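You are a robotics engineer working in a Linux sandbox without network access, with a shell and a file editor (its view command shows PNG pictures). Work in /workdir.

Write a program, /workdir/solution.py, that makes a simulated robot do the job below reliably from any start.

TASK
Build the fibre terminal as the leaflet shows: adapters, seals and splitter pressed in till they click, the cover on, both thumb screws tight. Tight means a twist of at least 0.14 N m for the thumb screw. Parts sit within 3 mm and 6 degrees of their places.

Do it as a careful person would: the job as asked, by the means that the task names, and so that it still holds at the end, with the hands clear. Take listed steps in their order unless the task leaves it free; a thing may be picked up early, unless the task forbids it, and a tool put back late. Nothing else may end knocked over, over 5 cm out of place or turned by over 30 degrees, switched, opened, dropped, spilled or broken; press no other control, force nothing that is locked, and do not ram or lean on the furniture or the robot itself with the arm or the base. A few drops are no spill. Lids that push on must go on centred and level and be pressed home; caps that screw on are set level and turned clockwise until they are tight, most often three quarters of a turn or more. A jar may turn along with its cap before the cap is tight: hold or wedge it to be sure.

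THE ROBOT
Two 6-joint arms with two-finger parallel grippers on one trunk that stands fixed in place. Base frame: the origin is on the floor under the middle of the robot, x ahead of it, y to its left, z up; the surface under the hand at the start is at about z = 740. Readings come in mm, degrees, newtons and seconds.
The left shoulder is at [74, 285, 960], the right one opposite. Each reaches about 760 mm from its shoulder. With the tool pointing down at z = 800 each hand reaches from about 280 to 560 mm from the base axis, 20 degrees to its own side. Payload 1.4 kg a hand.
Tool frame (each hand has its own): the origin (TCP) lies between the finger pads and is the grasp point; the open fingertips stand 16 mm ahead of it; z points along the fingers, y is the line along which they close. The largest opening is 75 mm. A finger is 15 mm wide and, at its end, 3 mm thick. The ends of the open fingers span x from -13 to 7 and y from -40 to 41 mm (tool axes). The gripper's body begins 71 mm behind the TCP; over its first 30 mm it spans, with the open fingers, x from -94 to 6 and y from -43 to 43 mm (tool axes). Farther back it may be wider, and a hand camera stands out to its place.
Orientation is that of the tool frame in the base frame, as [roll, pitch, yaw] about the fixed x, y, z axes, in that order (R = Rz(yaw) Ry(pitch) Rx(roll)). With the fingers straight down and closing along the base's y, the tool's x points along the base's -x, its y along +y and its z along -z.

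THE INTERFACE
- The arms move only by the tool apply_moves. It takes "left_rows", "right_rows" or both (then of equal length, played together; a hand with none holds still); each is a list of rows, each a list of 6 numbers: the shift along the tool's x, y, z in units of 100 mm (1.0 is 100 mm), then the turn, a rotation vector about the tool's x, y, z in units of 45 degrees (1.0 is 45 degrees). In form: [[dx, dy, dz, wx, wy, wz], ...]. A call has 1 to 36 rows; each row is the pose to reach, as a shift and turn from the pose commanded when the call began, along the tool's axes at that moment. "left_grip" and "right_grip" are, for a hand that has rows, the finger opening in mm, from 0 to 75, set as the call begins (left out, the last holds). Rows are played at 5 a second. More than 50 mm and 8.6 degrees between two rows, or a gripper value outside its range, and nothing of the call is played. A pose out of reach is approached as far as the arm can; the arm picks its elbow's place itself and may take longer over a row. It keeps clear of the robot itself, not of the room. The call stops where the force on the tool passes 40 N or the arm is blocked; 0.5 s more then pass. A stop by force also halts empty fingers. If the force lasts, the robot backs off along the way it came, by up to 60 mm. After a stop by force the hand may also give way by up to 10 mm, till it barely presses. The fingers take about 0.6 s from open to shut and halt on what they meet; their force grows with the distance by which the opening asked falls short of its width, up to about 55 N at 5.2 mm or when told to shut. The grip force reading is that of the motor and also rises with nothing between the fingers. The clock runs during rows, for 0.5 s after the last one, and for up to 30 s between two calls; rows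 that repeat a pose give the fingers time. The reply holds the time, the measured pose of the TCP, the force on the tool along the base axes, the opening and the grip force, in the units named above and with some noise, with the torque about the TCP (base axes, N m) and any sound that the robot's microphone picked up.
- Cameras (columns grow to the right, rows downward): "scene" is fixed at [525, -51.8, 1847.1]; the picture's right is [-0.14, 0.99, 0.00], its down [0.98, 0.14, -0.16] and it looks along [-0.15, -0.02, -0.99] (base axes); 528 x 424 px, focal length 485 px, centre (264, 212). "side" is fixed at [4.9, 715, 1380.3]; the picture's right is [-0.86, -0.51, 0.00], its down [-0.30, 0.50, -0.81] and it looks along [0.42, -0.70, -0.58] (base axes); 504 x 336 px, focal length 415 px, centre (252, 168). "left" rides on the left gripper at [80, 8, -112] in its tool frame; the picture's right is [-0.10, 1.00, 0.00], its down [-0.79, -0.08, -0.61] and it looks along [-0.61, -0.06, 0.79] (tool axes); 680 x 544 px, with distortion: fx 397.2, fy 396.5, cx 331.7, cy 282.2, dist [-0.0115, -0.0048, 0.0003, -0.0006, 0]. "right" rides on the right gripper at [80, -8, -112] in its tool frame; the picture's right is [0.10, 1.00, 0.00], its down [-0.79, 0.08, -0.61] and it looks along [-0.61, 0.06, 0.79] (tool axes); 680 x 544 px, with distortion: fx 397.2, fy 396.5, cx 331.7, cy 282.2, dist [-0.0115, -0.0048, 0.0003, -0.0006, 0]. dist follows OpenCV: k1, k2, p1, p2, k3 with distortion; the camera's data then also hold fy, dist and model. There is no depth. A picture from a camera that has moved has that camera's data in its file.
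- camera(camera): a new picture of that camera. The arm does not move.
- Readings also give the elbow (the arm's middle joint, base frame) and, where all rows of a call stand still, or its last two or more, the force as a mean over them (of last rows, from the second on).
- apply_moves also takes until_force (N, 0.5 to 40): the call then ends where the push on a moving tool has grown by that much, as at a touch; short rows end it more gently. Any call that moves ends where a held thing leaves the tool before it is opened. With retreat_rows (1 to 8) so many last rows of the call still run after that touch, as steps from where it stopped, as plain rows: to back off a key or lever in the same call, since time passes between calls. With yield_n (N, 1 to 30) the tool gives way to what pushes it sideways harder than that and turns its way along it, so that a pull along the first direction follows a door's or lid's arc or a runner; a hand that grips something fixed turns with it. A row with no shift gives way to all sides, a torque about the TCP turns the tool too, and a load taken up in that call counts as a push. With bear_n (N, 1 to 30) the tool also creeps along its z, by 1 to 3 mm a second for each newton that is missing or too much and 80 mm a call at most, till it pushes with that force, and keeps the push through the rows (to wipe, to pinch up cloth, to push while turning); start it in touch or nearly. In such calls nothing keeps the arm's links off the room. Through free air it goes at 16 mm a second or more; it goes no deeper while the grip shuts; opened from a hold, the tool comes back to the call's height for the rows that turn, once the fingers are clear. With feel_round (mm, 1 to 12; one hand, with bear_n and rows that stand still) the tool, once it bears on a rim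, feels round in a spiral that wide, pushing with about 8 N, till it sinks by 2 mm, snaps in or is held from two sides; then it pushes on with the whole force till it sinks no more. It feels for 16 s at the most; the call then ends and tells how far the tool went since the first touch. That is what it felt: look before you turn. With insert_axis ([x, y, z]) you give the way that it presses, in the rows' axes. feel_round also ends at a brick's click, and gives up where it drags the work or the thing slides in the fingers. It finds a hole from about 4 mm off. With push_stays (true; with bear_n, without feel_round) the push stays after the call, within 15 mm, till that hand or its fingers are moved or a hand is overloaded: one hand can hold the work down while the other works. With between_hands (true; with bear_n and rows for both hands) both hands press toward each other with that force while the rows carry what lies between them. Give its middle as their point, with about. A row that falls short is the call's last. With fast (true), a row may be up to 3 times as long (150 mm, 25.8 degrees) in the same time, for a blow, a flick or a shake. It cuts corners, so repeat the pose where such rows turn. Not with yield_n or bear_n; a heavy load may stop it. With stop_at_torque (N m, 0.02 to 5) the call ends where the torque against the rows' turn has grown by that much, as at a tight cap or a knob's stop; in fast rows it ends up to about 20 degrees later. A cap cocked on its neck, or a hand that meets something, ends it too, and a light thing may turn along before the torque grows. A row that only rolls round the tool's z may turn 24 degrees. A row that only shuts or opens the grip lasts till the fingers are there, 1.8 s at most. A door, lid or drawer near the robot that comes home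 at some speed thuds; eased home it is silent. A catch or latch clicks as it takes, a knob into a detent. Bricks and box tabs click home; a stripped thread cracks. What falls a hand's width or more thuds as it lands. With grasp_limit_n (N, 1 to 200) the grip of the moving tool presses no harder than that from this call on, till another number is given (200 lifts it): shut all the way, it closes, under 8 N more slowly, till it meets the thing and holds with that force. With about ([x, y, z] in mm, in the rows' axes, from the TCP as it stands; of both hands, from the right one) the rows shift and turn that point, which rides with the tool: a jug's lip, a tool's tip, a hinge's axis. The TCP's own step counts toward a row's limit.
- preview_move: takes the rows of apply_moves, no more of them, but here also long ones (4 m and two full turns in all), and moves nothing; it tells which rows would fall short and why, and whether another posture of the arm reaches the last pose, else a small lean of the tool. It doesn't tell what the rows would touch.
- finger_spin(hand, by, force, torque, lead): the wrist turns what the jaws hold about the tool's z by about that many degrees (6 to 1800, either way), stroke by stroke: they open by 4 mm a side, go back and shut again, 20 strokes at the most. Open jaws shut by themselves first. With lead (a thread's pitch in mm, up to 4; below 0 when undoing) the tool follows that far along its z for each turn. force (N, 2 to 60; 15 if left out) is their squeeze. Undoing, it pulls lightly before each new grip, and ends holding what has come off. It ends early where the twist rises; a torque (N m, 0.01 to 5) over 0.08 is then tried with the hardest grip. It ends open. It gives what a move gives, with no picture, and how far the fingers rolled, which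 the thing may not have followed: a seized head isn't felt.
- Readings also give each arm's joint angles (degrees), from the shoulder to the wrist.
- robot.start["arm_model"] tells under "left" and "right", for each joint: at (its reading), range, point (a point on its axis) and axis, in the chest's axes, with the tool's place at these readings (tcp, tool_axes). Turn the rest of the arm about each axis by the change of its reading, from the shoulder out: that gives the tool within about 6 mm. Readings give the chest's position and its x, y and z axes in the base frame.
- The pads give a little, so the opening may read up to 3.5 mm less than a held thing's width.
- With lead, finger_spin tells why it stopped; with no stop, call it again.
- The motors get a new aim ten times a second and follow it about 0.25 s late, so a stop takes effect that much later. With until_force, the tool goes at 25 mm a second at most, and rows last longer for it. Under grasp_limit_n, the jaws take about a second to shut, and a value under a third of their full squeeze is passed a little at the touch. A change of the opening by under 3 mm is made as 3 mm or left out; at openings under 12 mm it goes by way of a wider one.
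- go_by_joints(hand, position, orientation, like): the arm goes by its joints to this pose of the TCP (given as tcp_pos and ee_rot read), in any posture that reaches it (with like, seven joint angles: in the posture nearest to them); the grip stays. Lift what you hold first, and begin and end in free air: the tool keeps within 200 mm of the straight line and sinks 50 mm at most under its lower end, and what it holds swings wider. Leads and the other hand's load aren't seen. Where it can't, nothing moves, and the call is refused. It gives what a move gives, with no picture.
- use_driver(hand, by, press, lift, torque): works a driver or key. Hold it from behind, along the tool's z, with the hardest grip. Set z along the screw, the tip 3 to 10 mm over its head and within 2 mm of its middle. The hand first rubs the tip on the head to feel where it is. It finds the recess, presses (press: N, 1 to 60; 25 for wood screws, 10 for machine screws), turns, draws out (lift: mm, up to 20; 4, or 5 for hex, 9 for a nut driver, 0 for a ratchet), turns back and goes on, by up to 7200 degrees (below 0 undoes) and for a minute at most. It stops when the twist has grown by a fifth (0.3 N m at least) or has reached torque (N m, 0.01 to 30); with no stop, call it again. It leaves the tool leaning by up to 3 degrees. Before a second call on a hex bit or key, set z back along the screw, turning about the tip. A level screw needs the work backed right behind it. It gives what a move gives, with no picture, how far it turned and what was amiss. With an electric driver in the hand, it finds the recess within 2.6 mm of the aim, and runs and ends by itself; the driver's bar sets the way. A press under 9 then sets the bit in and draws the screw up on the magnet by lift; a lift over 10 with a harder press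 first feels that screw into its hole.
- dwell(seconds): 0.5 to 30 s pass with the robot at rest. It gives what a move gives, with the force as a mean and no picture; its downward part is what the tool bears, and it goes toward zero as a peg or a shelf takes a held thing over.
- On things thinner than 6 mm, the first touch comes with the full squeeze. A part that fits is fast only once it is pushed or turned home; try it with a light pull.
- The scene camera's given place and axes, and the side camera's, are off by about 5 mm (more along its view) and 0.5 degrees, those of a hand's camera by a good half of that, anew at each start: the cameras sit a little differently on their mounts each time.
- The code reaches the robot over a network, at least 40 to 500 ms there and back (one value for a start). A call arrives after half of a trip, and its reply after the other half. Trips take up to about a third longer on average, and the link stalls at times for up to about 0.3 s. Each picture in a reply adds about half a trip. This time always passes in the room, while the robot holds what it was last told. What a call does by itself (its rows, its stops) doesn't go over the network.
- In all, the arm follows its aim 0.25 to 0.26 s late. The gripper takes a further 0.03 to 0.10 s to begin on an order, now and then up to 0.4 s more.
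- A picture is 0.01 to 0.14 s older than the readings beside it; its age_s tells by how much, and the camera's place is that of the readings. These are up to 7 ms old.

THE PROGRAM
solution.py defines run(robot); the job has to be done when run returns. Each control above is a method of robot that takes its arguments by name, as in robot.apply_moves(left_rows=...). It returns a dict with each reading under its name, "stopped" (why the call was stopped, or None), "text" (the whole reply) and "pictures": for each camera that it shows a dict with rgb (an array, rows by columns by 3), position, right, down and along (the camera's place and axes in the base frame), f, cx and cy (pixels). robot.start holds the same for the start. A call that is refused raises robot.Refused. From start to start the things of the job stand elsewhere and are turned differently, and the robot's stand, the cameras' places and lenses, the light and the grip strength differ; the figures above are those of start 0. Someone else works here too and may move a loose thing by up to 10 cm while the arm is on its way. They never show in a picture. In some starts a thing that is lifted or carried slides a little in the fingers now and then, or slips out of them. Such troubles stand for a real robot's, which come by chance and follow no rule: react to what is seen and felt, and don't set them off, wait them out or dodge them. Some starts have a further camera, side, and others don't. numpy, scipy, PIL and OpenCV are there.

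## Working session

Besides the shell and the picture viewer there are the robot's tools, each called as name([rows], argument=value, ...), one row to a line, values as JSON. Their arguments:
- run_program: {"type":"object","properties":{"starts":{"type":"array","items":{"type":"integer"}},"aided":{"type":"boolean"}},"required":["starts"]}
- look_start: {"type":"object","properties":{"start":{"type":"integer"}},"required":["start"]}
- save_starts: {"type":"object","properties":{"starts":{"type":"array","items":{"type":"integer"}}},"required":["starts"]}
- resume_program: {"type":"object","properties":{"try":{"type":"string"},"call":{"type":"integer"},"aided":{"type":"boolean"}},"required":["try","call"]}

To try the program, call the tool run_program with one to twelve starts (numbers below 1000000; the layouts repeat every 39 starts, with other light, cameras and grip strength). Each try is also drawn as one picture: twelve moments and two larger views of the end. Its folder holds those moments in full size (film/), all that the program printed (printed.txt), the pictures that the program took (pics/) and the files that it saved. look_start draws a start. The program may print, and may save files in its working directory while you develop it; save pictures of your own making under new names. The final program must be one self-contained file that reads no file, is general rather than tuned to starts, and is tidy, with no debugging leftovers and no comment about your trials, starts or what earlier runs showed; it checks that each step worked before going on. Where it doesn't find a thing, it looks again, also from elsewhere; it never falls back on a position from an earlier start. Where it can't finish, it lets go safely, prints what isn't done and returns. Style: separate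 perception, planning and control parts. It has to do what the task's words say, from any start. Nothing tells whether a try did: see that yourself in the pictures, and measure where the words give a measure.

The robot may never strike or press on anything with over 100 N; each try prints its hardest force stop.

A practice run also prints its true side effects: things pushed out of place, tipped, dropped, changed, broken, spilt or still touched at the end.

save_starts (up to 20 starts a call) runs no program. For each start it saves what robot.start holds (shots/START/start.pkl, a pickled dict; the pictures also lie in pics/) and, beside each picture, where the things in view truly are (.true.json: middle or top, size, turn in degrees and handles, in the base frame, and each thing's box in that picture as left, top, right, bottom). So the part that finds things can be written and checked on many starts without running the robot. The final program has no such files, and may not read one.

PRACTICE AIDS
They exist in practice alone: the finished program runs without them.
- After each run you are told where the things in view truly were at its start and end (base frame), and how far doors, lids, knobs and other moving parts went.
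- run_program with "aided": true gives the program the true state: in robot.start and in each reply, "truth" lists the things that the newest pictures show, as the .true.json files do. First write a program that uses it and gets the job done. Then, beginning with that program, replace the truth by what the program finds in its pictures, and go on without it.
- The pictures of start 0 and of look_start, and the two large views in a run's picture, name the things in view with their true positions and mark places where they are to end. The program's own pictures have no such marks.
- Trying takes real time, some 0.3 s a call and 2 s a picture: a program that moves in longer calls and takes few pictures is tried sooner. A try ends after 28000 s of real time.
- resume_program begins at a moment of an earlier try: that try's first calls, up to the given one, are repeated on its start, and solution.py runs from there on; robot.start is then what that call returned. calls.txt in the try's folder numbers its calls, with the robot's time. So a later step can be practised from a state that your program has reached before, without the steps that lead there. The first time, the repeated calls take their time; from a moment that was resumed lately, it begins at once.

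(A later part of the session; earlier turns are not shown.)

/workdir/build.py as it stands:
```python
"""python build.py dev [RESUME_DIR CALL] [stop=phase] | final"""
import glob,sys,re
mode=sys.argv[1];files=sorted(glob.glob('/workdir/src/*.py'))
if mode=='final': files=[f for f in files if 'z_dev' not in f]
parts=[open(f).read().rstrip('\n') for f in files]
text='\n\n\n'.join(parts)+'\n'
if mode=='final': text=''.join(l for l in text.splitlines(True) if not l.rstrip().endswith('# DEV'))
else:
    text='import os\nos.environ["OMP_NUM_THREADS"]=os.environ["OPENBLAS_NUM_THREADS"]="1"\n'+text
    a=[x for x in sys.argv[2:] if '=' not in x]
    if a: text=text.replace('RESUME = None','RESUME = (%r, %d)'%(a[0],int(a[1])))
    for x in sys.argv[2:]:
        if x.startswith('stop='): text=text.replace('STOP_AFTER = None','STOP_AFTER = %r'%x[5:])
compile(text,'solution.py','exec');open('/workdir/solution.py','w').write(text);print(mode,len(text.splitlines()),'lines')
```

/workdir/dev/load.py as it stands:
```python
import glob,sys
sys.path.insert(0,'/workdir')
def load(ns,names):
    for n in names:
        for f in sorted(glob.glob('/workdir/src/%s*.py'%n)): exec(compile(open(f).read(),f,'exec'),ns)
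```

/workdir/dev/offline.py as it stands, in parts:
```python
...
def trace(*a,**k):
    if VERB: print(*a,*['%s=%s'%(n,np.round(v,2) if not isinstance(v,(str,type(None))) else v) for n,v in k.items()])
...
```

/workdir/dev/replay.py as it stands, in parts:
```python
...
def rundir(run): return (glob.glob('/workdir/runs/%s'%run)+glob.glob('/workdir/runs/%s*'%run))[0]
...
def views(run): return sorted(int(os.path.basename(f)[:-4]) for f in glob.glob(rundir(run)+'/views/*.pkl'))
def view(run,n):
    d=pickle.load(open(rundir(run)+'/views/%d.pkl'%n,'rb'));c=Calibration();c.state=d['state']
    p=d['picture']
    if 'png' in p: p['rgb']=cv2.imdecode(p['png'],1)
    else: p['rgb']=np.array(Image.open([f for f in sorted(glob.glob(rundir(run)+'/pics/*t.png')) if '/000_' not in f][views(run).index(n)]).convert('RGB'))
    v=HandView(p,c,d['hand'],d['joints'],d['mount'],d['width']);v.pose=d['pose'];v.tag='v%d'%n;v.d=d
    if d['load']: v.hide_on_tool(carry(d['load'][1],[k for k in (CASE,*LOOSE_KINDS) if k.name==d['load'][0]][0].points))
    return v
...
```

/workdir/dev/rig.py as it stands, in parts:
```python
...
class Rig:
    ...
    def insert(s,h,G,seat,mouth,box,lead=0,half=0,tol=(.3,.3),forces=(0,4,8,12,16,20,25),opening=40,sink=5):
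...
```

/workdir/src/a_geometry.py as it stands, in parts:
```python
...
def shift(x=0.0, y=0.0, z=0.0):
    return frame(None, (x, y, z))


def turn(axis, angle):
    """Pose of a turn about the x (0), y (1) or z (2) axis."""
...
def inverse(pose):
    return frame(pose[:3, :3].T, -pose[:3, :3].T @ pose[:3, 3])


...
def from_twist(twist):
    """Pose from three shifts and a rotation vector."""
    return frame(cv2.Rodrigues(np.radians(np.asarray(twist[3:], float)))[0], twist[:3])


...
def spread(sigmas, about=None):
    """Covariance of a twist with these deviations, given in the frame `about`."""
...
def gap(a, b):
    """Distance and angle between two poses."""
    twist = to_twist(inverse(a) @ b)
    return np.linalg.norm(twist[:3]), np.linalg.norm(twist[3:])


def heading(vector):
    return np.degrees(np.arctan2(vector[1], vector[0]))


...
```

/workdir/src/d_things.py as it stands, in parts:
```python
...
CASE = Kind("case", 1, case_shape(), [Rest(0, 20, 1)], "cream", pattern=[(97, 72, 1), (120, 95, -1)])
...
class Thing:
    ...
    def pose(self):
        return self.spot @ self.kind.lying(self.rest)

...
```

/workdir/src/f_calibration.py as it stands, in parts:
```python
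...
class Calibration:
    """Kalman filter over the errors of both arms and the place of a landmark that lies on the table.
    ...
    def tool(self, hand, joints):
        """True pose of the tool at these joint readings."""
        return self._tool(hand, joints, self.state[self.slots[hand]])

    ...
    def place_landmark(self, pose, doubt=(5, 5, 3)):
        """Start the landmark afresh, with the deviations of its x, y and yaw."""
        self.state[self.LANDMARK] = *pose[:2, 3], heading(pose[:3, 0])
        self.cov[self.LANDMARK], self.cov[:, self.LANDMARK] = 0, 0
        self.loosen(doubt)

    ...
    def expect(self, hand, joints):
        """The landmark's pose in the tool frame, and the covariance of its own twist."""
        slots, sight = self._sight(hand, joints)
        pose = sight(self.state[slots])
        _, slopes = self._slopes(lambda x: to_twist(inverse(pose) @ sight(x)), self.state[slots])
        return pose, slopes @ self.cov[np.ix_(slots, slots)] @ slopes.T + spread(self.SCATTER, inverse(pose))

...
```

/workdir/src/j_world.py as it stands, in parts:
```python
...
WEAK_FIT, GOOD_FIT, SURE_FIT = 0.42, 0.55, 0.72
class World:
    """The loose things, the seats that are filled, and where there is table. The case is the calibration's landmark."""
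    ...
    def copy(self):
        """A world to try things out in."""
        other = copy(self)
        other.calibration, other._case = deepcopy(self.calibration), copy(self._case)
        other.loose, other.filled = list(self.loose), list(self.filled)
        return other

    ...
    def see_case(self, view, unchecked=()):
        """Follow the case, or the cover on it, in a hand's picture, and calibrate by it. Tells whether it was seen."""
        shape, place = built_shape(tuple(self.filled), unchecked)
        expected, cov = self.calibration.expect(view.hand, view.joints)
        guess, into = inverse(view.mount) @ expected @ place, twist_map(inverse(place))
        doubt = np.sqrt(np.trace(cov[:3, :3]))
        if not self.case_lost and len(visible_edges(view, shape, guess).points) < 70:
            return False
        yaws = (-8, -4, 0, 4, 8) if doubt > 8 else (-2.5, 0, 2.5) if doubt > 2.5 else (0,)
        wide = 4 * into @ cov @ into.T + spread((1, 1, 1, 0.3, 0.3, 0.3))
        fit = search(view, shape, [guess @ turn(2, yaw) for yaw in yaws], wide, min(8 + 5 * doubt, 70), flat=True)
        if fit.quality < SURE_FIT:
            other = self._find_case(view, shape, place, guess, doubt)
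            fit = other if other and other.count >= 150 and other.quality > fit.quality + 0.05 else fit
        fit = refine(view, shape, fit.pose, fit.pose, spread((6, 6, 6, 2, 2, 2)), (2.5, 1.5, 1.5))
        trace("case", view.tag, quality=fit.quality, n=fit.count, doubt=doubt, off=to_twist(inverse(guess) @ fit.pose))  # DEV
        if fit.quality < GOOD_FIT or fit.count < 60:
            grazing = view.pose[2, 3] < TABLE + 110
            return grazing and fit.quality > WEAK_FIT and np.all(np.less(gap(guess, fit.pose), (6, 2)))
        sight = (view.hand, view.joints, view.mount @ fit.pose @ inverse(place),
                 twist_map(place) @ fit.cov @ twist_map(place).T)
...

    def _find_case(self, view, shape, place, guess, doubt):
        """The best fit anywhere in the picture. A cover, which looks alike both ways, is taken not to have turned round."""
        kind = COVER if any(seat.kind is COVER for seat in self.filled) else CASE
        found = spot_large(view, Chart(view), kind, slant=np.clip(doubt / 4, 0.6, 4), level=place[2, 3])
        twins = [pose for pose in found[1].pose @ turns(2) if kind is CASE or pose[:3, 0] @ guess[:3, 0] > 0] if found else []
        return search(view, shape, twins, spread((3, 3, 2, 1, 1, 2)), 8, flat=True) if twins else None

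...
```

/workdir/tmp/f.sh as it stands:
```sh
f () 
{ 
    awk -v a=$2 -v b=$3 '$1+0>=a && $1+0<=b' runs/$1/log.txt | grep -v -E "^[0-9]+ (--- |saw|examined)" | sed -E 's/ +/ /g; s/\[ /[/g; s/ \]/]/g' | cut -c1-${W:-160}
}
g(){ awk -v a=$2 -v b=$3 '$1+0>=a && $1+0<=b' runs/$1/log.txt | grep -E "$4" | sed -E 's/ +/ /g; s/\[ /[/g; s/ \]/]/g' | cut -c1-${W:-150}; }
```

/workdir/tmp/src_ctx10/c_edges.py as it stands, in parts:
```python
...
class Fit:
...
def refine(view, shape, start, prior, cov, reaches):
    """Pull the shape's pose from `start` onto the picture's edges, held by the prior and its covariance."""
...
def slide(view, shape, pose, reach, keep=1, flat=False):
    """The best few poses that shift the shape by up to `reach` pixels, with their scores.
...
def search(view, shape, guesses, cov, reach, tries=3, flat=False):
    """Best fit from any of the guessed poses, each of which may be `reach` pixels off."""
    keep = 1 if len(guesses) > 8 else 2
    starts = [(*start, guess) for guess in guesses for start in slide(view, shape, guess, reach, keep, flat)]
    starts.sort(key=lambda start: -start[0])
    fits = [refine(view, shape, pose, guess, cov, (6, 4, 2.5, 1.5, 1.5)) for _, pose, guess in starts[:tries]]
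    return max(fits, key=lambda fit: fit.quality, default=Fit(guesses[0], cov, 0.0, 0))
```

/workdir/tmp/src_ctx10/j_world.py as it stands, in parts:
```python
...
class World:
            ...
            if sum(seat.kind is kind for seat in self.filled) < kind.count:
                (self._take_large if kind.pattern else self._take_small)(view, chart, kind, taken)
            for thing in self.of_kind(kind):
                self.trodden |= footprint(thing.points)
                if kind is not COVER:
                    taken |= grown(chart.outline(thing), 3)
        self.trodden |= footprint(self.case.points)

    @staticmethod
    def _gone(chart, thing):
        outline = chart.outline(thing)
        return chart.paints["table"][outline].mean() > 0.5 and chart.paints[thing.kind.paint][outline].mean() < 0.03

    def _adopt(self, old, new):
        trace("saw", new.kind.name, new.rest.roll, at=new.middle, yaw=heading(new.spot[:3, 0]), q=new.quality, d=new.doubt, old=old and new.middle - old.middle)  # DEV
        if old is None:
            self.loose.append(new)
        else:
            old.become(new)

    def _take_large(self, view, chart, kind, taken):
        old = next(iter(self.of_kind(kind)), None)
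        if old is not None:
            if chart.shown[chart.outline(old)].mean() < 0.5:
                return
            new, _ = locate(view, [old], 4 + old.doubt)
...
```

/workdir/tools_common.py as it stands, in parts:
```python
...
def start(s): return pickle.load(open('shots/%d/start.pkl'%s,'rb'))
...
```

```bash
cd /workdir && cat dev/offline.py | head -40 && cat > tmp/d1.py <<'EOF'
import sys; sys.path.insert(0,'/workdir/dev')
from replay import *
import time
rng=np.random.default_rng(0)
def old(view,shape,guess,cov,doubt):
    yaws = (-8, -4, 0, 4, 8)
    wide = 4 * cov + spread((1, 1, 1, 0.3, 0.3, 0.3))
    return search(view, shape, [guess @ turn(2, yaw) for yaw in yaws], wide, min(8 + 5 * doubt, 70), flat=True)
def nonflat(view,shape,guess,cov,doubt):
    yaws = (-8, -4, 0, 4, 8)
    wide = 4 * cov + spread((1, 1, 1, 0.3, 0.3, 0.3))
    return search(view, shape, [guess @ turn(2, yaw) for yaw in yaws], wide, min(8 + 5 * doubt, 90), flat=False)
def scaled(view,shape,guess,cov,doubt):
    wide = 4 * cov + spread((1, 1, 1, 0.3, 0.3, 0.3))
    return search(view, shape, [shift(z=z)@guess @ turn(2, yaw) for yaw in (-8, -4, 0, 4, 8) for z in (-12,0,12)], wide, 90, tries=5,flat=False)
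def deep(view,shape,guess,cov,doubt):
    wide = 4 * cov + spread((1, 1, 1, 0.3, 0.3, 0.3))
    f=search(view, shape, [guess @ turn(2, yaw) for yaw in (-8, -4, 0, 4, 8)], wide, 90, tries=3,flat=False)
    if f.quality<0.72:
        g=refine(view,shape,f.pose,guess,wide,(14,10,8,6,4,2.5,1.5,1.5))
        f=max(f,g,key=lambda f:f.quality)
    return f
cases=[('039_start23',40),('039_start23',5),('039_start22',5),('039_start24',21),('039_start26',5),('039_start27',21),('039_start28',5),('038_start13',21),('038_start15',5),('038_start16',21)]
res={}
for run,n in cases:
    if n not in views(run): n=[k for k in views(run) if k>=n][0]
    v=view(run,n+2);v=view(run,n)
    # truth from later calibration
    nxt=view(run,[k for k in views(run) if k>n][2]).d
    c=Calibration();c.state=nxt['state'];v.pose=c.tool(v.hand,v.joints)@v.mount
    F=search(v,CASE.shape,[inverse(v.pose)@nxt['case']],spread((8,8,8,2,2,2)),25);
    c=Calibration();c.place_landmark(nxt['case'],(5,5,1.5));exp,cov=c.expect(v.hand,v.joints);doubt=np.sqrt(np.trace(cov[:3,:3]))
    out=[]
    for t in range(6):
        g=F.pose@from_twist(1.4*rng.multivariate_normal(np.zeros(6),cov))
        v.pose=nxt['case']@inverse(g)
        row=''
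        for m in (old,nonflat,scaled,deep):
            t0=time.time();f=m(v,CASE.shape,g,cov,doubt);ok=f.quality>0.7 and gap(f.pose,F.pose)[0]<4
            res.setdefault(m.__name__,[]).append((ok,time.time()-t0));row+='+' if ok else '-'
        out.append(row)
    print(run,n,round(F.quality,2),round(doubt,1),out,flush=True)
for k,r in res.items(): print(k,np.mean(r,0))
EOF
timeout 550 python tmp/d1.py
```

```text
import sys,time; sys.path.insert(0,'/workdir/dev')
from load import load
def trace(*a,**k):
    if VERB: print(*a,*['%s=%s'%(n,np.round(v,2) if not isinstance(v,(str,type(None))) else v) for n,v in k.items()])
VERB=False
load(globals(),['a_','b_','c_','d_','e_','f_','g_','i_','j_','k_','l_','m_'])
from tools_common import *
np.set_printoptions(linewidth=200,suppress=True,precision=2)
KIND={'flanged adapter':ADAPTER,'cable seal':SEAL,'thumb screw':SCREW,'splitter cassette':SPLITTER,'desiccant capsule':CAPSULE,'slack spool':SPOOL,'splice deck':DECK,'terminal cover':COVER,'screw holder':HOLDER,'terminal case':CASE}
def world_of(s,rng=None):
    w=World(Calibration());ts=[t for t in truth(s) if t['name'] in KIND]
    v=View(start(s)['pictures']['scene'])
    for t in ts:
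        k=KIND[t['name']];x,y,z=t['centre']
        if k is CASE: w.calibration.place_landmark(planar(x,y,TABLE,t['yaw']),(1,1,1));continue
        rest=k.rests[1] if t['tilt'] else k.rests[0]
        w.loose.append(Thing(k,rest,planar(x,y,TABLE+(3.5 if z==754 else 0),t['yaw']+(180*rng.integers(2) if rng and k is SEAL else 0))))
        if k is SCREW: w.loose[-1].spot=w.loose[-1].spot@shift(0,-1)
        w.trodden|=footprint(w.loose[-1].points)
    w.trodden|=footprint(w.case.points)
    w.chart_table([v])
    # what the arms hide at the start is seen later
    P=Chart(v).paints;w.table|=largest(grown(grown(P['table']|grown(P['black'],40)&(GRID[...,0]>400),-4),4));w.table|=(GRID[...,0]<600)&(GRID[...,0]>400)&(GRID[...,1]>-480)
    return w
def draw(w,terr=None,S=1):
    terr=terr or Terrain(w);h=terr.height-TABLE
    im=np.full((*CHART_SIZE,3),120,np.uint8);im[w.table]=(200,200,200);im[terr.ground]=(220,255,220)
    m=h>0;im[m]=np.stack([255-np.clip(h*4,0,255),np.zeros_like(h),np.clip(h*4,0,255)],-1)[m]
    return np.ascontiguousarray(im[::-1,::-1])
039_start23 40 0.87 25.8 ['++++', '-+++', '----', '++++', '-+++', '-+++']
039_start23 5 0.9 19.8 ['+-++', '-+++', '--++', '+-+-', '++++', '-+-+']
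039_start22 5 0.9 20.4 ['+-++', '-+++', '-+++', '-+++', '-+++', '++++']
039_start24 21 0.91 20.3 ['-+++', '++++', '-+++', '-+++', '++++', '-+++']
039_start26 5 0.9 20.1 ['++++', '++++', '+-++', '++++', '-+++', '++++']
039_start27 21 0.85 20.8 ['++++', '++++', '++++', '++++', '++++', '-+++']
039_start28 5 0.88 19.4 ['---+', '++++', '-+++', '--++', '-+++', '++++']
038_start13 21 0.88 19.3 ['-+++', '-+++', '++++', '-+++', '++++', '+--+']
038_start15 5 0.9 19.5 ['+-+-', '++++', '----', '++++', '+-++', '-+++']
038_start16 21 0.91 20.0 ['++++', '-+++', '++++', '++++', '++++', '++++']
old [0.55 0.21]
nonflat [0.8  0.26]
scaled [0.92 0.63]
deep [0.93 0.27]
```

```bash
cd /workdir && python - <<'EOF'
import re
s=open('tmp/d1.py').read()
s=s.replace("cases=[","""def search2(view, shape, guesses, cov, reach, tries=3, flat=False,R=(6, 4, 2.5, 1.5, 1.5)):
    keep = 1 if len(guesses) > 8 else 2
    starts = [(*start, guess) for guess in guesses for start in slide(view, shape, guess, reach, keep, flat)]
    starts.sort(key=lambda start: -start[0])
    fits = [refine(view, shape, pose, guess, cov, R) for _, pose, guess in starts[:tries]]
    return max(fits, key=lambda fit: fit.quality, default=Fit(guesses[0], cov, 0.0, 0))
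def wideR(view,shape,guess,cov,doubt):
    wide = 4 * cov + spread((1, 1, 1, 0.3, 0.3, 0.3))
    return search2(view, shape, [guess @ turn(2, yaw) for yaw in (-8, -4, 0, 4, 8)], wide, 90, R=(14,10,8,6,4,2.5,1.5,1.5))
def both(view,shape,guess,cov,doubt):
    wide = 4 * cov + spread((1, 1, 1, 0.3, 0.3, 0.3))
    return search2(view, shape, [shift(z=z)@guess @ turn(2, yaw) for yaw in (-8, -4, 0, 4, 8) for z in (-12,0,12)], wide, 90,tries=5, R=(12,9,6,4,2.5,1.5,1.5))
def both2(view,shape,guess,cov,doubt):
    wide = 4 * cov + spread((1, 1, 1, 0.3, 0.3, 0.3))
    f=search2(view, shape, [shift(z=z)@guess @ turn(2, yaw) for yaw in (-8, -4, 0, 4, 8) for z in (-12,0,12)], wide, 90,tries=3)
    if f.quality<0.72:
        f=max(f,refine(view,shape,f.pose,guess,wide,(14,10,8,6,4,2.5,1.5,1.5)),key=lambda f:f.quality)
    return f
cases=[""").replace("for m in (old,nonflat,scaled,deep)","for m in (deep,wideR,both,both2)").replace("range(6)","range(10)")
open('tmp/d1.py','w').write(s)
EOF
timeout 570 python tmp/d1.py
```

```text
039_start23 40 0.87 25.8 ['++++', '++++', '----', '++++', '++++', '++++', '++++', '++++', '++++', '++++']
039_start23 5 0.9 19.8 ['++++', '++--', '++++', '++++', '--++', '++++', '++++', '++++', '--++', '++++']
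039_start22 5 0.9 20.4 ['++++', '++++', '++++', '++++', '++++', '++++', '++++', '++++', '++++', '++++']
039_start24 21 0.91 20.3 ['++++', '++++', '++++', '++++', '++++', '++++', '++++', '++++', '++++', '++++']
039_start26 5 0.9 20.1 ['++++', '++++', '++++', '++++', '++++', '--++', '++++', '++++', '++++', '++++']
039_start27 21 0.85 20.8 ['++++', '++++', '++++', '++++', '++++', '++++', '++++', '++++', '++-+', '++++']
039_start28 5 0.88 19.4 ['++++', '++++', '++++', '++++', '++++', '++++', '++++', '++++', '++++', '++++']
038_start13 21 0.88 19.3 ['++++', '++++', '++++', '++++', '++++', '++++', '++++', '++++', '--++', '++++']
038_start15 5 0.9 19.5 ['++++', '++++', '++++', '++++', '++++', '++++', '--++', '++++', '++++', '++++']
038_start16 21 0.91 20.0 ['++++', '++++', '++++', '++++', '++++', '++++', '++++', '++++', '++++', '++++']
deep [0.94 0.27]
wideR [0.94 0.34]
both [0.97 0.73]
both2 [0.98 0.58]
```

```bash
cd /workdir && . tmp/f.sh; g 039_start23 240 560 "re-placed|HOP|TROUBLE|REPLY|case v.*(quality=0\.[0-6])" | head -70
```

```text
263 REPLY heard=snap stopped=None
267 HOP adapter right cost=3.52 at=[650.46 -176.09 745.35] rolls=[0 0] tilt=-24.0 askew=False goal=0 to=[483.67 -201.99]
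269 case re-placed
271 case re-placed
273 HOP adapter right cost=4.23 at=[648.94 -177.38 744.29] rolls=[0 0] tilt=-24.0 askew=False goal=0 to=[483.32 -200.63]
289 case re-placed
331 REPLY heard=snap stopped=None
335 HOP seal right cost=3.08 at=[380.01 128.23 746.96] rolls=[90 0] tilt=40.0 askew=False goal=None to=[320. 80.]
354 HOP seal right cost=0.0 at=[322.49 78.8 749.13] rolls=[0 0] tilt=0.0 askew=False goal=0 to=[350.95 -316.96]
382 REPLY heard=snap stopped=None
386 HOP seal right cost=4.31 at=[578.61 -328.64 747.19] rolls=[90 0] tilt=40.0 askew=False goal=None to=[500. -380.]
406 HOP seal right cost=0.0 at=[499.76 -382.74 749.] rolls=[0 0] tilt=0.0 askew=False goal=0 to=[348.06 -201.15]
432 REPLY heard=snap stopped=None
436 HOP capsule right cost=0.0 at=[363.93 -392.01 748.76] rolls=[0 0] tilt=0.0 askew=False goal=0 to=[431.27 -221.61]
484 case v484 quality=0.69 n=883 doubt=1.52 off=[-0.08 -0.03 -0.26 -0.2 -0.38 0.18]
487 HOP spool right cost=1.2 at=[548.61 -190.28 749.81] rolls=[0 0] tilt=0.0 askew=False goal=0 to=[432.73 -281.17]
494 case v494 quality=0.67 n=709 doubt=0.69 off=[0.09 -1.22 -0.14 -0.4 -0.24 -0.05]
525 HOP splitter right cost=6.81 at=[616.16 -97.73 747.97] rolls=[0 0] tilt=-35.0 askew=False goal=None to=[450. -40.]
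527 case re-placed
527 HOP splitter right cost=7.74 at=[620.78 -95.77 749.81] rolls=[0 0] tilt=35.0 askew=False goal=None to=[450. -40.]
541 case v541 quality=0.69 n=337 doubt=1.36 off=[-4.14 4.41 1.59 -0.61 0.29 0.55]
541 case re-placed
546 case v546 quality=0.68 n=318 doubt=1.1 off=[0.05 0.45 0.6 -0.05 0.25 0.5]
546 HOP splitter right cost=1.2 at=[450.54 -40.87 748.38] rolls=[0 0] tilt=0.0 askew=False goal=0 to=[381.41 -256.94]
```

```bash
cd /workdir && . tmp/f.sh; g 039_start23 264 300 "case|examined|gripped|HOP" | head -50;  g 039_start23 520 550 "case|examined|gripped|HOP|REPLY" | head -40; python - <<'EOF'
import sys; sys.path.insert(0,'/workdir/dev')
from replay import *
for n in views('039_start23'):
    if 255<n<295 or 518<n<560:
        d=pickle.load(open(rundir('039_start23')+'/views/%d.pkl'%n,'rb'))
        t=[t for t in d['truth'] or [] if t['name']=='terminal case']
        print(n,d['hand'],np.round(d['joints']),np.round(d['case'][:2,3],1),round(heading(d['case'][:3,0]),1),t and (t[0]['centre'],t[0]['yaw']))
EOF
```

```text
267 case v267 quality=0.81 n=703 doubt=4.34 off=[0.18 0.25 0.35 0.01 0.09 0.35]
267 HOP adapter right cost=3.52 at=[650.46 -176.09 745.35] rolls=[0 0] tilt=-24.0 askew=False goal=0 to=[483.67 -201.99]
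269 case v269 quality=0.74 n=273 doubt=1.93 off=[7.53 -18.54 4.27 -2.23 -0.51 -0.2]
269 case re-placed
269 examined adapter 0 at=[655.81 -176.97 746.33] yaw=135.44 q=0.26 moved=[5.35 -0.88 0.99]
271 case v271 quality=0.86 n=357 doubt=1.66 off=[-3.92 11.21 0.85 0.35 -0.19 0.6]
271 case re-placed
273 HOP adapter right cost=4.23 at=[648.94 -177.38 744.29] rolls=[0 0] tilt=-24.0 askew=False goal=0 to=[483.32 -200.63]
275 case v275 quality=0.78 n=254 doubt=1.63 off=[1.14 -5.24 0.72 0.49 0.58 -0.29]
275 examined adapter 0 at=[651.9 -175.38 743.85] yaw=134.02 q=0.93 moved=[2.96 2. -0.44]
280 case v280 quality=0.71 n=100 doubt=0.88 off=[0.96 2.82 0.91 2.86 0.4 -1.36]
280 examined adapter 0 at=[652.99 -175.5 743.81] yaw=133.93 q=0.92 moved=[1.1 -0.12 -0.04]
285 gripped adapter width=26.5 due=27.4 off=[0.99 -0.63 0.17 0.06 -0.44 0.01]
287 case v287 quality=0.78 n=238 doubt=0.88 off=[1.2 -2.88 2.41 0.45 0.62 -0.16]
289 case v289 quality=0.82 n=662 doubt=4.39 off=[-6. 16.72 -4.39 1.77 0.98 -0.02]
289 case re-placed
291 case v291 quality=0.85 n=676 doubt=42.86 off=[4.01 -11.5 0.95 0.05 0.26 0.11]
295 case v295 quality=0.77 n=640 doubt=1.14 off=[1.07 -0.48 -0.17 -0.02 0.26 -0.]
522 case v522 quality=0.7 n=758 doubt=1.53 off=[0.13 0.48 -0.8 -0.16 -0.04 0.04]
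525 case v525 quality=0.83 n=1047 doubt=4.31 off=[-0.11 -0.08 0.51 -0.02 0.14 -0.09]
525 HOP splitter right cost=6.81 at=[616.16 -97.73 747.97] rolls=[0 0] tilt=-35.0 askew=False goal=None to=[450. -40.]
527 case v527 quality=0.86 n=166 doubt=1.9 off=[1.86 -4.26 0.9 0.14 2.17 -0.11]
527 case re-placed
527 examined splitter 0 at=[620.78 -95.77 749.81] yaw=133.09 q=0.98 moved=[4.62 1.96 1.84]
527 HOP splitter right cost=7.74 at=[620.78 -95.77 749.81] rolls=[0 0] tilt=35.0 askew=False goal=None to=[450. -40.]
529 examined splitter 0 at=[615.6 -99.54 747.41] yaw=-46.81 q=0.91 moved=[-5.18 -3.78 -2.39]
533 examined splitter 0 at=[615.68 -99.38 748.16] yaw=133.18 q=0.92 moved=[0.08 0.17 0.75]
537 gripped splitter width=69.0 due=70 off=[-0.16 0.39 -0.82 -0.11 0.05 0.11]
541 case v541 quality=0.69 n=337 doubt=1.36 off=[-4.14 4.41 1.59 -0.61 0.29 0.55]
541 case re-placed
546 case v546 quality=0.68 n=318 doubt=1.1 off=[0.05 0.45 0.6 -0.05 0.25 0.5]
546 examined splitter 0 at=[450.54 -40.87 748.38] yaw=75.02 q=0.92 moved=[0.54 -0.87 0.63]
546 HOP splitter right cost=1.2 at=[450.54 -40.87 748.38] rolls=[0 0] tilt=0.0 askew=False goal=0 to=[381.41 -256.94]
548 examined splitter 0 at=[451.18 -39.45 748.91] yaw=75.18 q=0.97 moved=[0.63 1.42 0.54]
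267 right [ 13.  37.  88.  49.  89. -74.] [ 419.9 -257.5] 90.7 ([423.0, -261.0, 758.0], 91.0)
269 right [  22.   71.   38.   55.  112. -111.] [ 419.7 -257.2] 91.0 ([423.0, -261.0, 758.0], 91.0)
271 right [36. 38. 73. 65. 90. 73.] [ 430.  -250.7] 90.5 ([423.0, -261.0, 758.0], 91.0)
273 right [27. 41. 54. 59. 90.  4.] [ 419.4 -255.9] 91.1 ([423.0, -261.0, 758.0], 91.0)
275 right [  22.   70.   40.   54.  112. -111.] [ 419.4 -255.9] 91.1 ([423.0, -261.0, 758.0], 91.0)
280 right [  22.   74.   40.   51.  112. -111.] [ 422.4 -255.5] 91.2 ([423.0, -261.0, 758.0], 91.0)
287 right [  22.   72.   36.   55.  112. -111.] [ 423.  -255.4] 91.1 ([423.0, -261.0, 758.0], 91.0)
289 right [ 23.  46.  74.  59. 102. -64.] [ 423.4 -255.2] 91.0 ([423.0, -261.0, 758.0], 91.0)
291 right [ 23.  44.  72.  63. 102. -64.] [ 406.8 -261.5] 91.0 ([423.0, -261.0, 758.0], 91.0)
522 right [ 0. 42. 98. 35. 90. 17.] [ 418.8 -258.1] 91.0 ([422.0, -261.0, 758.0], 91.0)
525 right [ 0. 37. 95. 43. 90. 17.] [ 418.2 -258. ] 91.1 ([422.0, -261.0, 758.0], 91.0)
527 right [ 34.  74.  37.  56. 124. -98.] [ 418.1 -258. ] 91.0 ([422.0, -261.0, 758.0], 91.0)
529 right [ 17.  55.  65.  22.  75. -18.] [ 422.9 -253.3] 90.3 ([422.0, -261.0, 758.0], 91.0)
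533 right [ 17.  56.  71.  15.  75. -19.] [ 422.9 -253.3] 90.3 ([422.0, -261.0, 758.0], 91.0)
539 right [ 17.  54.  68.  21.  75. -19.] [ 422.9 -253.3] 90.3 ([422.0, -261.0, 758.0], 91.0)
541 right [ 41.  34. 102.  18. 118.  54.] [ 422.9 -253.3] 90.3 ([422.0, -261.0, 758.0], 91.0)
546 right [ 41.  33. 102.  17. 119.  54.] [ 417.8 -257.1] 90.1 ([422.0, -261.0, 758.0], 91.0)
548 right [ 38.  55.  60.  58.  90. -34.] [ 417.4 -256.7] 90.4 ([422.0, -261.0, 758.0], 91.0)
551 right [ 38.  57.  63.  54.  90. -34.] [ 417.4 -256.7] 90.4 ([422.0, -261.0, 758.0], 91.0)
557 right [ 38.  56.  59.  59.  89. -34.] [ 417.4 -256.7] 90.4 ([422.0, -261.0, 758.0], 91.0)
559 right [ 13.  19. 120.  35.  86. -75.] [ 417.4 -256.7] 90.4 ([422.0, -261.0, 758.0], 91.0)
```

```bash
cd /workdir && python - <<'EOF'
s=open('src/c_edges.py').read()
s=s.replace("""    fits = [refine(view, shape, pose, guess, cov, (6, 4, 2.5, 1.5, 1.5)) for _, pose, guess in starts[:tries]]
""","""    reaches = (12, 9) * (reach > 80) + (6, 4, 2.5, 1.5, 1.5)
    fits = [refine(view, shape, pose, guess, cov, reaches) for _, pose, guess in starts[:tries]]
""").replace("(12, 9) * (reach > 80)","(12, 9) * int(reach > 80)")
open('src/c_edges.py','w').write(s)
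s=open('src/j_world.py').read()
old=s[s.index("        yaws = (-8, -4, 0, 4, 8) if doubt > 8"):s.index("        if fit.quality < SURE_FIT:\n            other")]
s=s.replace(old,"        fit = self._follow_case(view, shape, guess, into @ cov @ into.T, doubt)\n")
s=s.replace("""    def _find_case(self,""",'''    @staticmethod
    def _follow_case(view, shape, guess, cov, doubt):
        """The best fit near the guess. Till an arm's errors are learnt, the camera's aim and height are in doubt too."""
        yaws = (-8, -4, 0, 4, 8) if doubt > 8 else (-2.5, 0, 2.5) if doubt > 2.5 else (0,)
        guesses, wide = [guess @ turn(2, yaw) for yaw in yaws], 4 * cov + spread((1, 1, 1, 0.3, 0.3, 0.3))
        if cov[3, 3] + cov[4, 4] < 4:
            return search(view, shape, guesses, wide, min(8 + 5 * doubt, 70), flat=True)
        return search(view, shape, [shift(z=z) @ pose for pose in guesses for z in (-12, 0, 12)], wide, 90, tries=5)

    def _find_case(self,''')
open('src/j_world.py','w').write(s)
EOF
cat > tmp/d2.py <<'EOF'
import sys; sys.path.insert(0,'/workdir/dev')
from replay import *
import offline; offline.VERB=True
for run,ns in (('039_start23',(21,23,25,27,29,31,33,38)),('039_start22',(5,21)),('038_start13',(5,21))):
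  for n in ns:
    v=view(run,n);c=Calibration();c.place_landmark(v.d['case'],(5,5,1.5));c.state=v.d['state'].copy();w=World(c);w.case_lost=False
    _,cov=c.expect(v.hand,v.joints);print(run,n,round(cov[3,3]+cov[4,4],1),w.see_case(v))
EOF
python tmp/d2.py
```

```text
case v21 quality=0.9 n=791 doubt=19.88 off=[-24.99 -15.3   21.04  -3.25   4.19  -3.31]
039_start23 21 11.6 True
case v23 quality=0.91 n=725 doubt=23.84 off=[ -6.56 -24.37  19.88  -5.06   3.02  -3.05]
039_start23 23 11.7 True
case v25 quality=0.89 n=794 doubt=21.72 off=[-17.52 -16.69  23.11  -3.5    3.77  -2.85]
039_start23 25 11.6 True
case v27 quality=0.88 n=700 doubt=22.09 off=[-22.53 -17.12  23.94  -3.69   4.55  -3.  ]
039_start23 27 11.8 True
case v29 quality=0.91 n=526 doubt=20.05 off=[-19.22  -6.77  15.87  -1.9    4.36  -3.09]
039_start23 29 11.7 True
case v31 quality=0.87 n=692 doubt=23.54 off=[-18.12 -19.58  24.34  -4.26   4.55  -2.99]
039_start23 31 12.4 True
case v33 quality=0.89 n=774 doubt=22.09 off=[-16.06 -12.83  20.99  -3.09   3.34  -2.89]
039_start23 33 12.1 True
case v38 quality=0.93 n=451 doubt=28.67 off=[-30.19   5.94  25.56  -1.11   4.49  -3.02]
039_start23 38 11.7 True
case v5 quality=0.9 n=838 doubt=20.18 off=[-26.99   6.79 -12.06  -3.12   2.79  -1.15]
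039_start22 5 11.8 True
case v21 quality=0.87 n=808 doubt=20.89 off=[ 26.08 -16.91 -19.44  -5.25  -1.12  -2.81]
039_start22 21 11.8 True
case v5 quality=0.89 n=784 doubt=21.06 off=[-9.62  3.33  6.69  1.47  2.26  1.62]
038_start13 5 11.7 True
case v21 quality=0.88 n=846 doubt=19.32 off=[ 0.42 -8.07  2.02 -0.98  0.45 -0.14]
038_start13 21 12.1 True
```

```bash
cd /workdir && . tmp/f.sh; g 039_start24 0 2000 "HOP|tap|pressed|TROUBLE|REPLY" | cut -c1-120 | head -90
```

```text
41 HOP cover left cost=7.61 at=[575.33 165.72 751.67] rolls=[0 0] tilt=-35.0 askew=False goal=None to=[600. 180.]
65 HOP deck right cost=8.41 at=[416.11 184.85 748.76] rolls=[0 0] tilt=45.0 askew=False goal=None to=[520. -390.]
86 HOP case left cost=0.64 at=[504.87 -90.31 760.] rolls=[0 0] tilt=24.0 askew=False goal=0 to=[420. 80.]
111 HOP adapter right cost=0.01 at=[343.84 -334.82 744.15] rolls=[0 0] tilt=0.0 askew=False goal=3 to=[343.15 46.91]
133 tap nudge=[2.4 0.] after=[1.69 -0.35 0.23]
138 tap nudge=[2.4 0.46] after=[3.44 -0.2 -0.29]
143 tap nudge=[2.4 -0.46] after=[2.9 -0.72 -0.07]
152 tap nudge=[3.4 0.23] after=[3.91 0.38 -0.32]
168 tap nudge=[1.4 -0.23] after=[2.48 -1.74 -0.14]
177 tap nudge=[3.4 -0.23] after=[0.95 0.34 -3.98]
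184 REPLY heard=snap stopped=None
185 pressed offset=[-0.2 0.52 -0.42] clicked=True entered=True
188 HOP adapter right cost=0.44 at=[405.19 -403.57 744.25] rolls=[0 0] tilt=12.0 askew=False goal=2 to=[350.84 81.53]
217 tap nudge=[2.4 0.] after=[3.93 -0.76 0.23]
233 tap nudge=[2.4 0.46] after=[2.6 0.62 -0.81]
239 tap nudge=[2.4 -0.46] after=[2.09 -0.12 -2.53]
246 REPLY heard=snap stopped=None
247 pressed offset=[0.27 -0.08 -0.56] clicked=True entered=True
250 HOP adapter right cost=0.82 at=[416.77 -325.56 744.51] rolls=[0 0] tilt=12.0 askew=False goal=1 to=[360.64 116.36]
271 tap nudge=[2.4 0.] after=[0.98 0.17 -4.]
278 REPLY heard=snap stopped=None
279 pressed offset=[0.6 0.16 -0.36] clicked=True entered=True
282 HOP adapter right cost=6.66 at=[652.18 -72.66 744.32] rolls=[0 0] tilt=35.0 askew=False goal=None to=[330. -60.]
303 HOP adapter left cost=0.0 at=[328.92 -60.02 745.21] rolls=[0 0] tilt=0.0 askew=False goal=0 to=[369.79 152.21]
337 tap nudge=[2.4 0.] after=[1.48 -1.17 -4.08]
344 REPLY heard=snap stopped=None
345 pressed offset=[0.29 0.16 0.03] clicked=True entered=True
348 HOP seal right cost=3.44 at=[473.49 -261.51 745.43] rolls=[90 0] tilt=-32.0 askew=False goal=None to=[330. -90.]
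352 HOP seal right cost=3.26 at=[471.5 -265.5 748.55] rolls=[90 0] tilt=40.0 askew=False goal=None to=[330. -90.]
369 HOP seal left cost=0.02 at=[330.67 -93.02 749.01] rolls=[0 0] tilt=0.0 askew=False goal=0 to=[499.21 121.63]
393 tap nudge=[3.7 0.] after=[3.7 -1.14 -1.28]
400 tap nudge=[3.7 0.99] after=[4.04 2.41 -0.69]
409 tap nudge=[3.7 -0.99] after=[2.93 -0.22 -2.04]
417 tap nudge=[5.1 0.5] after=[4.49 -0.79 -4.95]
425 REPLY heard=snap stopped=None
426 pressed offset=[1.42 -1.29 -2.2] clicked=True entered=True
429 HOP seal right cost=8.3 at=[554.27 -453.44 747.47] rolls=[90 90] tilt=-12.0 askew=False goal=None to=[500. -470.]
452 HOP seal right cost=3.83 at=[502.03 -469.49 749.24] rolls=[90 0] tilt=40.0 askew=False goal=None to=[480. -450.]
471 HOP seal right cost=0.8 at=[480.61 -446.24 750.04] rolls=[0 0] tilt=12.0 askew=False goal=0 to=[470.62 6.75]
493 tap nudge=[3.7 0.] after=[3.45 -0.44 -3.92]
501 REPLY heard=snap stopped=None
502 pressed offset=[1.44 0.2 -1.8] clicked=True entered=True
505 HOP capsule right cost=0.0 at=[323.85 -239.77 749.95] rolls=[0 0] tilt=0.0 askew=False goal=0 to=[396.79 51.67]
528 tap nudge=[0. 0.] after=[0.36 0.14 -3.]
535 tap nudge=[0. 1.21] after=[0.77 1.88 -2.36]
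552 tap nudge=[0. -1.21] after=[0.57 -1.06 -2.68]
569 tap nudge=[1.1 0.61] after=[0.15 2.58 -1.36]
575 tap nudge=[-1.1 -0.61] after=[0.08 0.72 -2.06]
592 tap nudge=[1.1 -0.61] after=[1.72 1.2 -3.32]
599 tap nudge=[-1.1 0.61] after=[-0.87 0.55 -2.18]
609 tap nudge=[0. 2.42] after=[-0.46 3.49 -1.83]
615 tap nudge=[0. -2.42] after=[-0.08 -0.5 -2.38]
623 tap nudge=[2.2 0.] after=[1.88 0.57 -5.03]
627 pressed offset=[1.78 -0.02 0.44] clicked=False entered=True
631 HOP spool right cost=2.16 at=[511.68 -317.46 751.53] rolls=[0 0] tilt=-12.0 askew=False goal=0 to=[411.25 107.71]
658 tap nudge=[0. 0.] after=[0.29 -0.22 -3.02]
664 tap nudge=[0. 1.21] after=[0.61 -0.24 -6.55]
668 pressed offset=[0.37 0.66 0.1] clicked=False entered=True
672 HOP splitter right cost=13.89 at=[748.5 -265.7 748.03] rolls=[0 0] tilt=52.0 askew=False goal=None to=[420. 250.]
690 HOP splitter left cost=1.2 at=[419.03 252.6 748.95] rolls=[0 0] tilt=0.0 askew=False goal=0 to=[454.2 71.99]
720 tap nudge=[2.2 0.] after=[1.22 -0.62 -4.72]
727 REPLY heard=snap stopped=None
728 pressed offset=[0.56 1.1 -0.79] clicked=True entered=True
731 HOP deck right cost=1.54 at=[522.95 -390.28 750.64] rolls=[0 0] tilt=12.0 askew=False goal=0 to=[421.39 79.56]
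755 tap nudge=[0. 0.] after=[-0.85 1.14 -9.67]
758 pressed offset=[1.02 1.08 0.37] clicked=False entered=True
762 HOP cover left cost=2.39 at=[599.83 180.56 750.61] rolls=[0 0] tilt=-24.0 askew=False goal=0 to=[420.02 80.48]
791 tap nudge=[0. 2.5] after=[0.2 1.02 -0.3]
800 tap nudge=[0.99 2.5] after=[0.66 0.51 -2.07]
814 pressed offset=[-2.17 0.44 0.77] clicked=False entered=True
818 HOP screw right cost=0.0 at=[320.35 -147.32 752.44] rolls=[90 0] tilt=40.0 askew=False goal=1 to=[401.47 12.1]
841 tap nudge=[0. 0.] after=[0.15 0.69 -3.91]
845 pressed offset=[-0.01 -0.26 1.64] clicked=False entered=True
849 HOP screw right cost=3.06 at=[393.23 -253.26 749.82] rolls=[90 90] tilt=0.0 askew=False goal=None to=[400. -190.]
867 HOP screw left cost=0.0 at=[399.43 -189.49 751.65] rolls=[90 0] tilt=40.0 askew=False goal=0 to=[437.46 144.71]
893 tap nudge=[0. 0.] after=[0.92 0.17 -3.95]
897 pressed offset=[0.51 -0.15 0.69] clicked=False entered=True
```

```bash
cd /workdir && python build.py dev && python -c "import ast;ast.parse(open('solution.py').read())" && grep -n "^RESUME\|^STOP_AFTER" solution.py && cat tmp/judge.py && df -h /workdir | tail -1
```

```text
dev 2877 lines
2789:RESUME = None
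2790:STOP_AFTER = None
"""judge.py RUNPREFIX : per start, calls, troubles, taps"""
import sys,glob,re,collections
for d in sorted(glob.glob('/workdir/runs/%s*'%sys.argv[1]),key=lambda d:int(d.split('t')[-1])):
    L=open(d+'/log.txt').read().splitlines();taps=[];kind=None
    for l in L:
        if ' HOP ' in l:
            kind=l.split()[2];taps.append([kind[:3],0 if 'goal=None' not in l or kind=='case' else -1])
        if ' tap ' in l: taps[-1][1]+=1
        if 'not as planned' in l: taps[-1][1]='x'
    last=[l for l in L if 'checkpoint' in l][-1]
    print(d.split('/')[-1],last.replace('--- checkpoint ',''),'|',' '.join('%s%s'%(k,'>' if n==-1 else n) for k,n in taps))
    for l in L:
        if re.search('TROUBLE|CRASH|re-placed|heard=(?!snap|None)',l): print('    ',l[:150])
    print('     tight:',[re.search(r'turned=(\S+).*?([-\d.]+) *\] lag',l).groups() for l in L if 'firm=True' in l])
/dev/vda        252G  9.1G   73G  12% /
```

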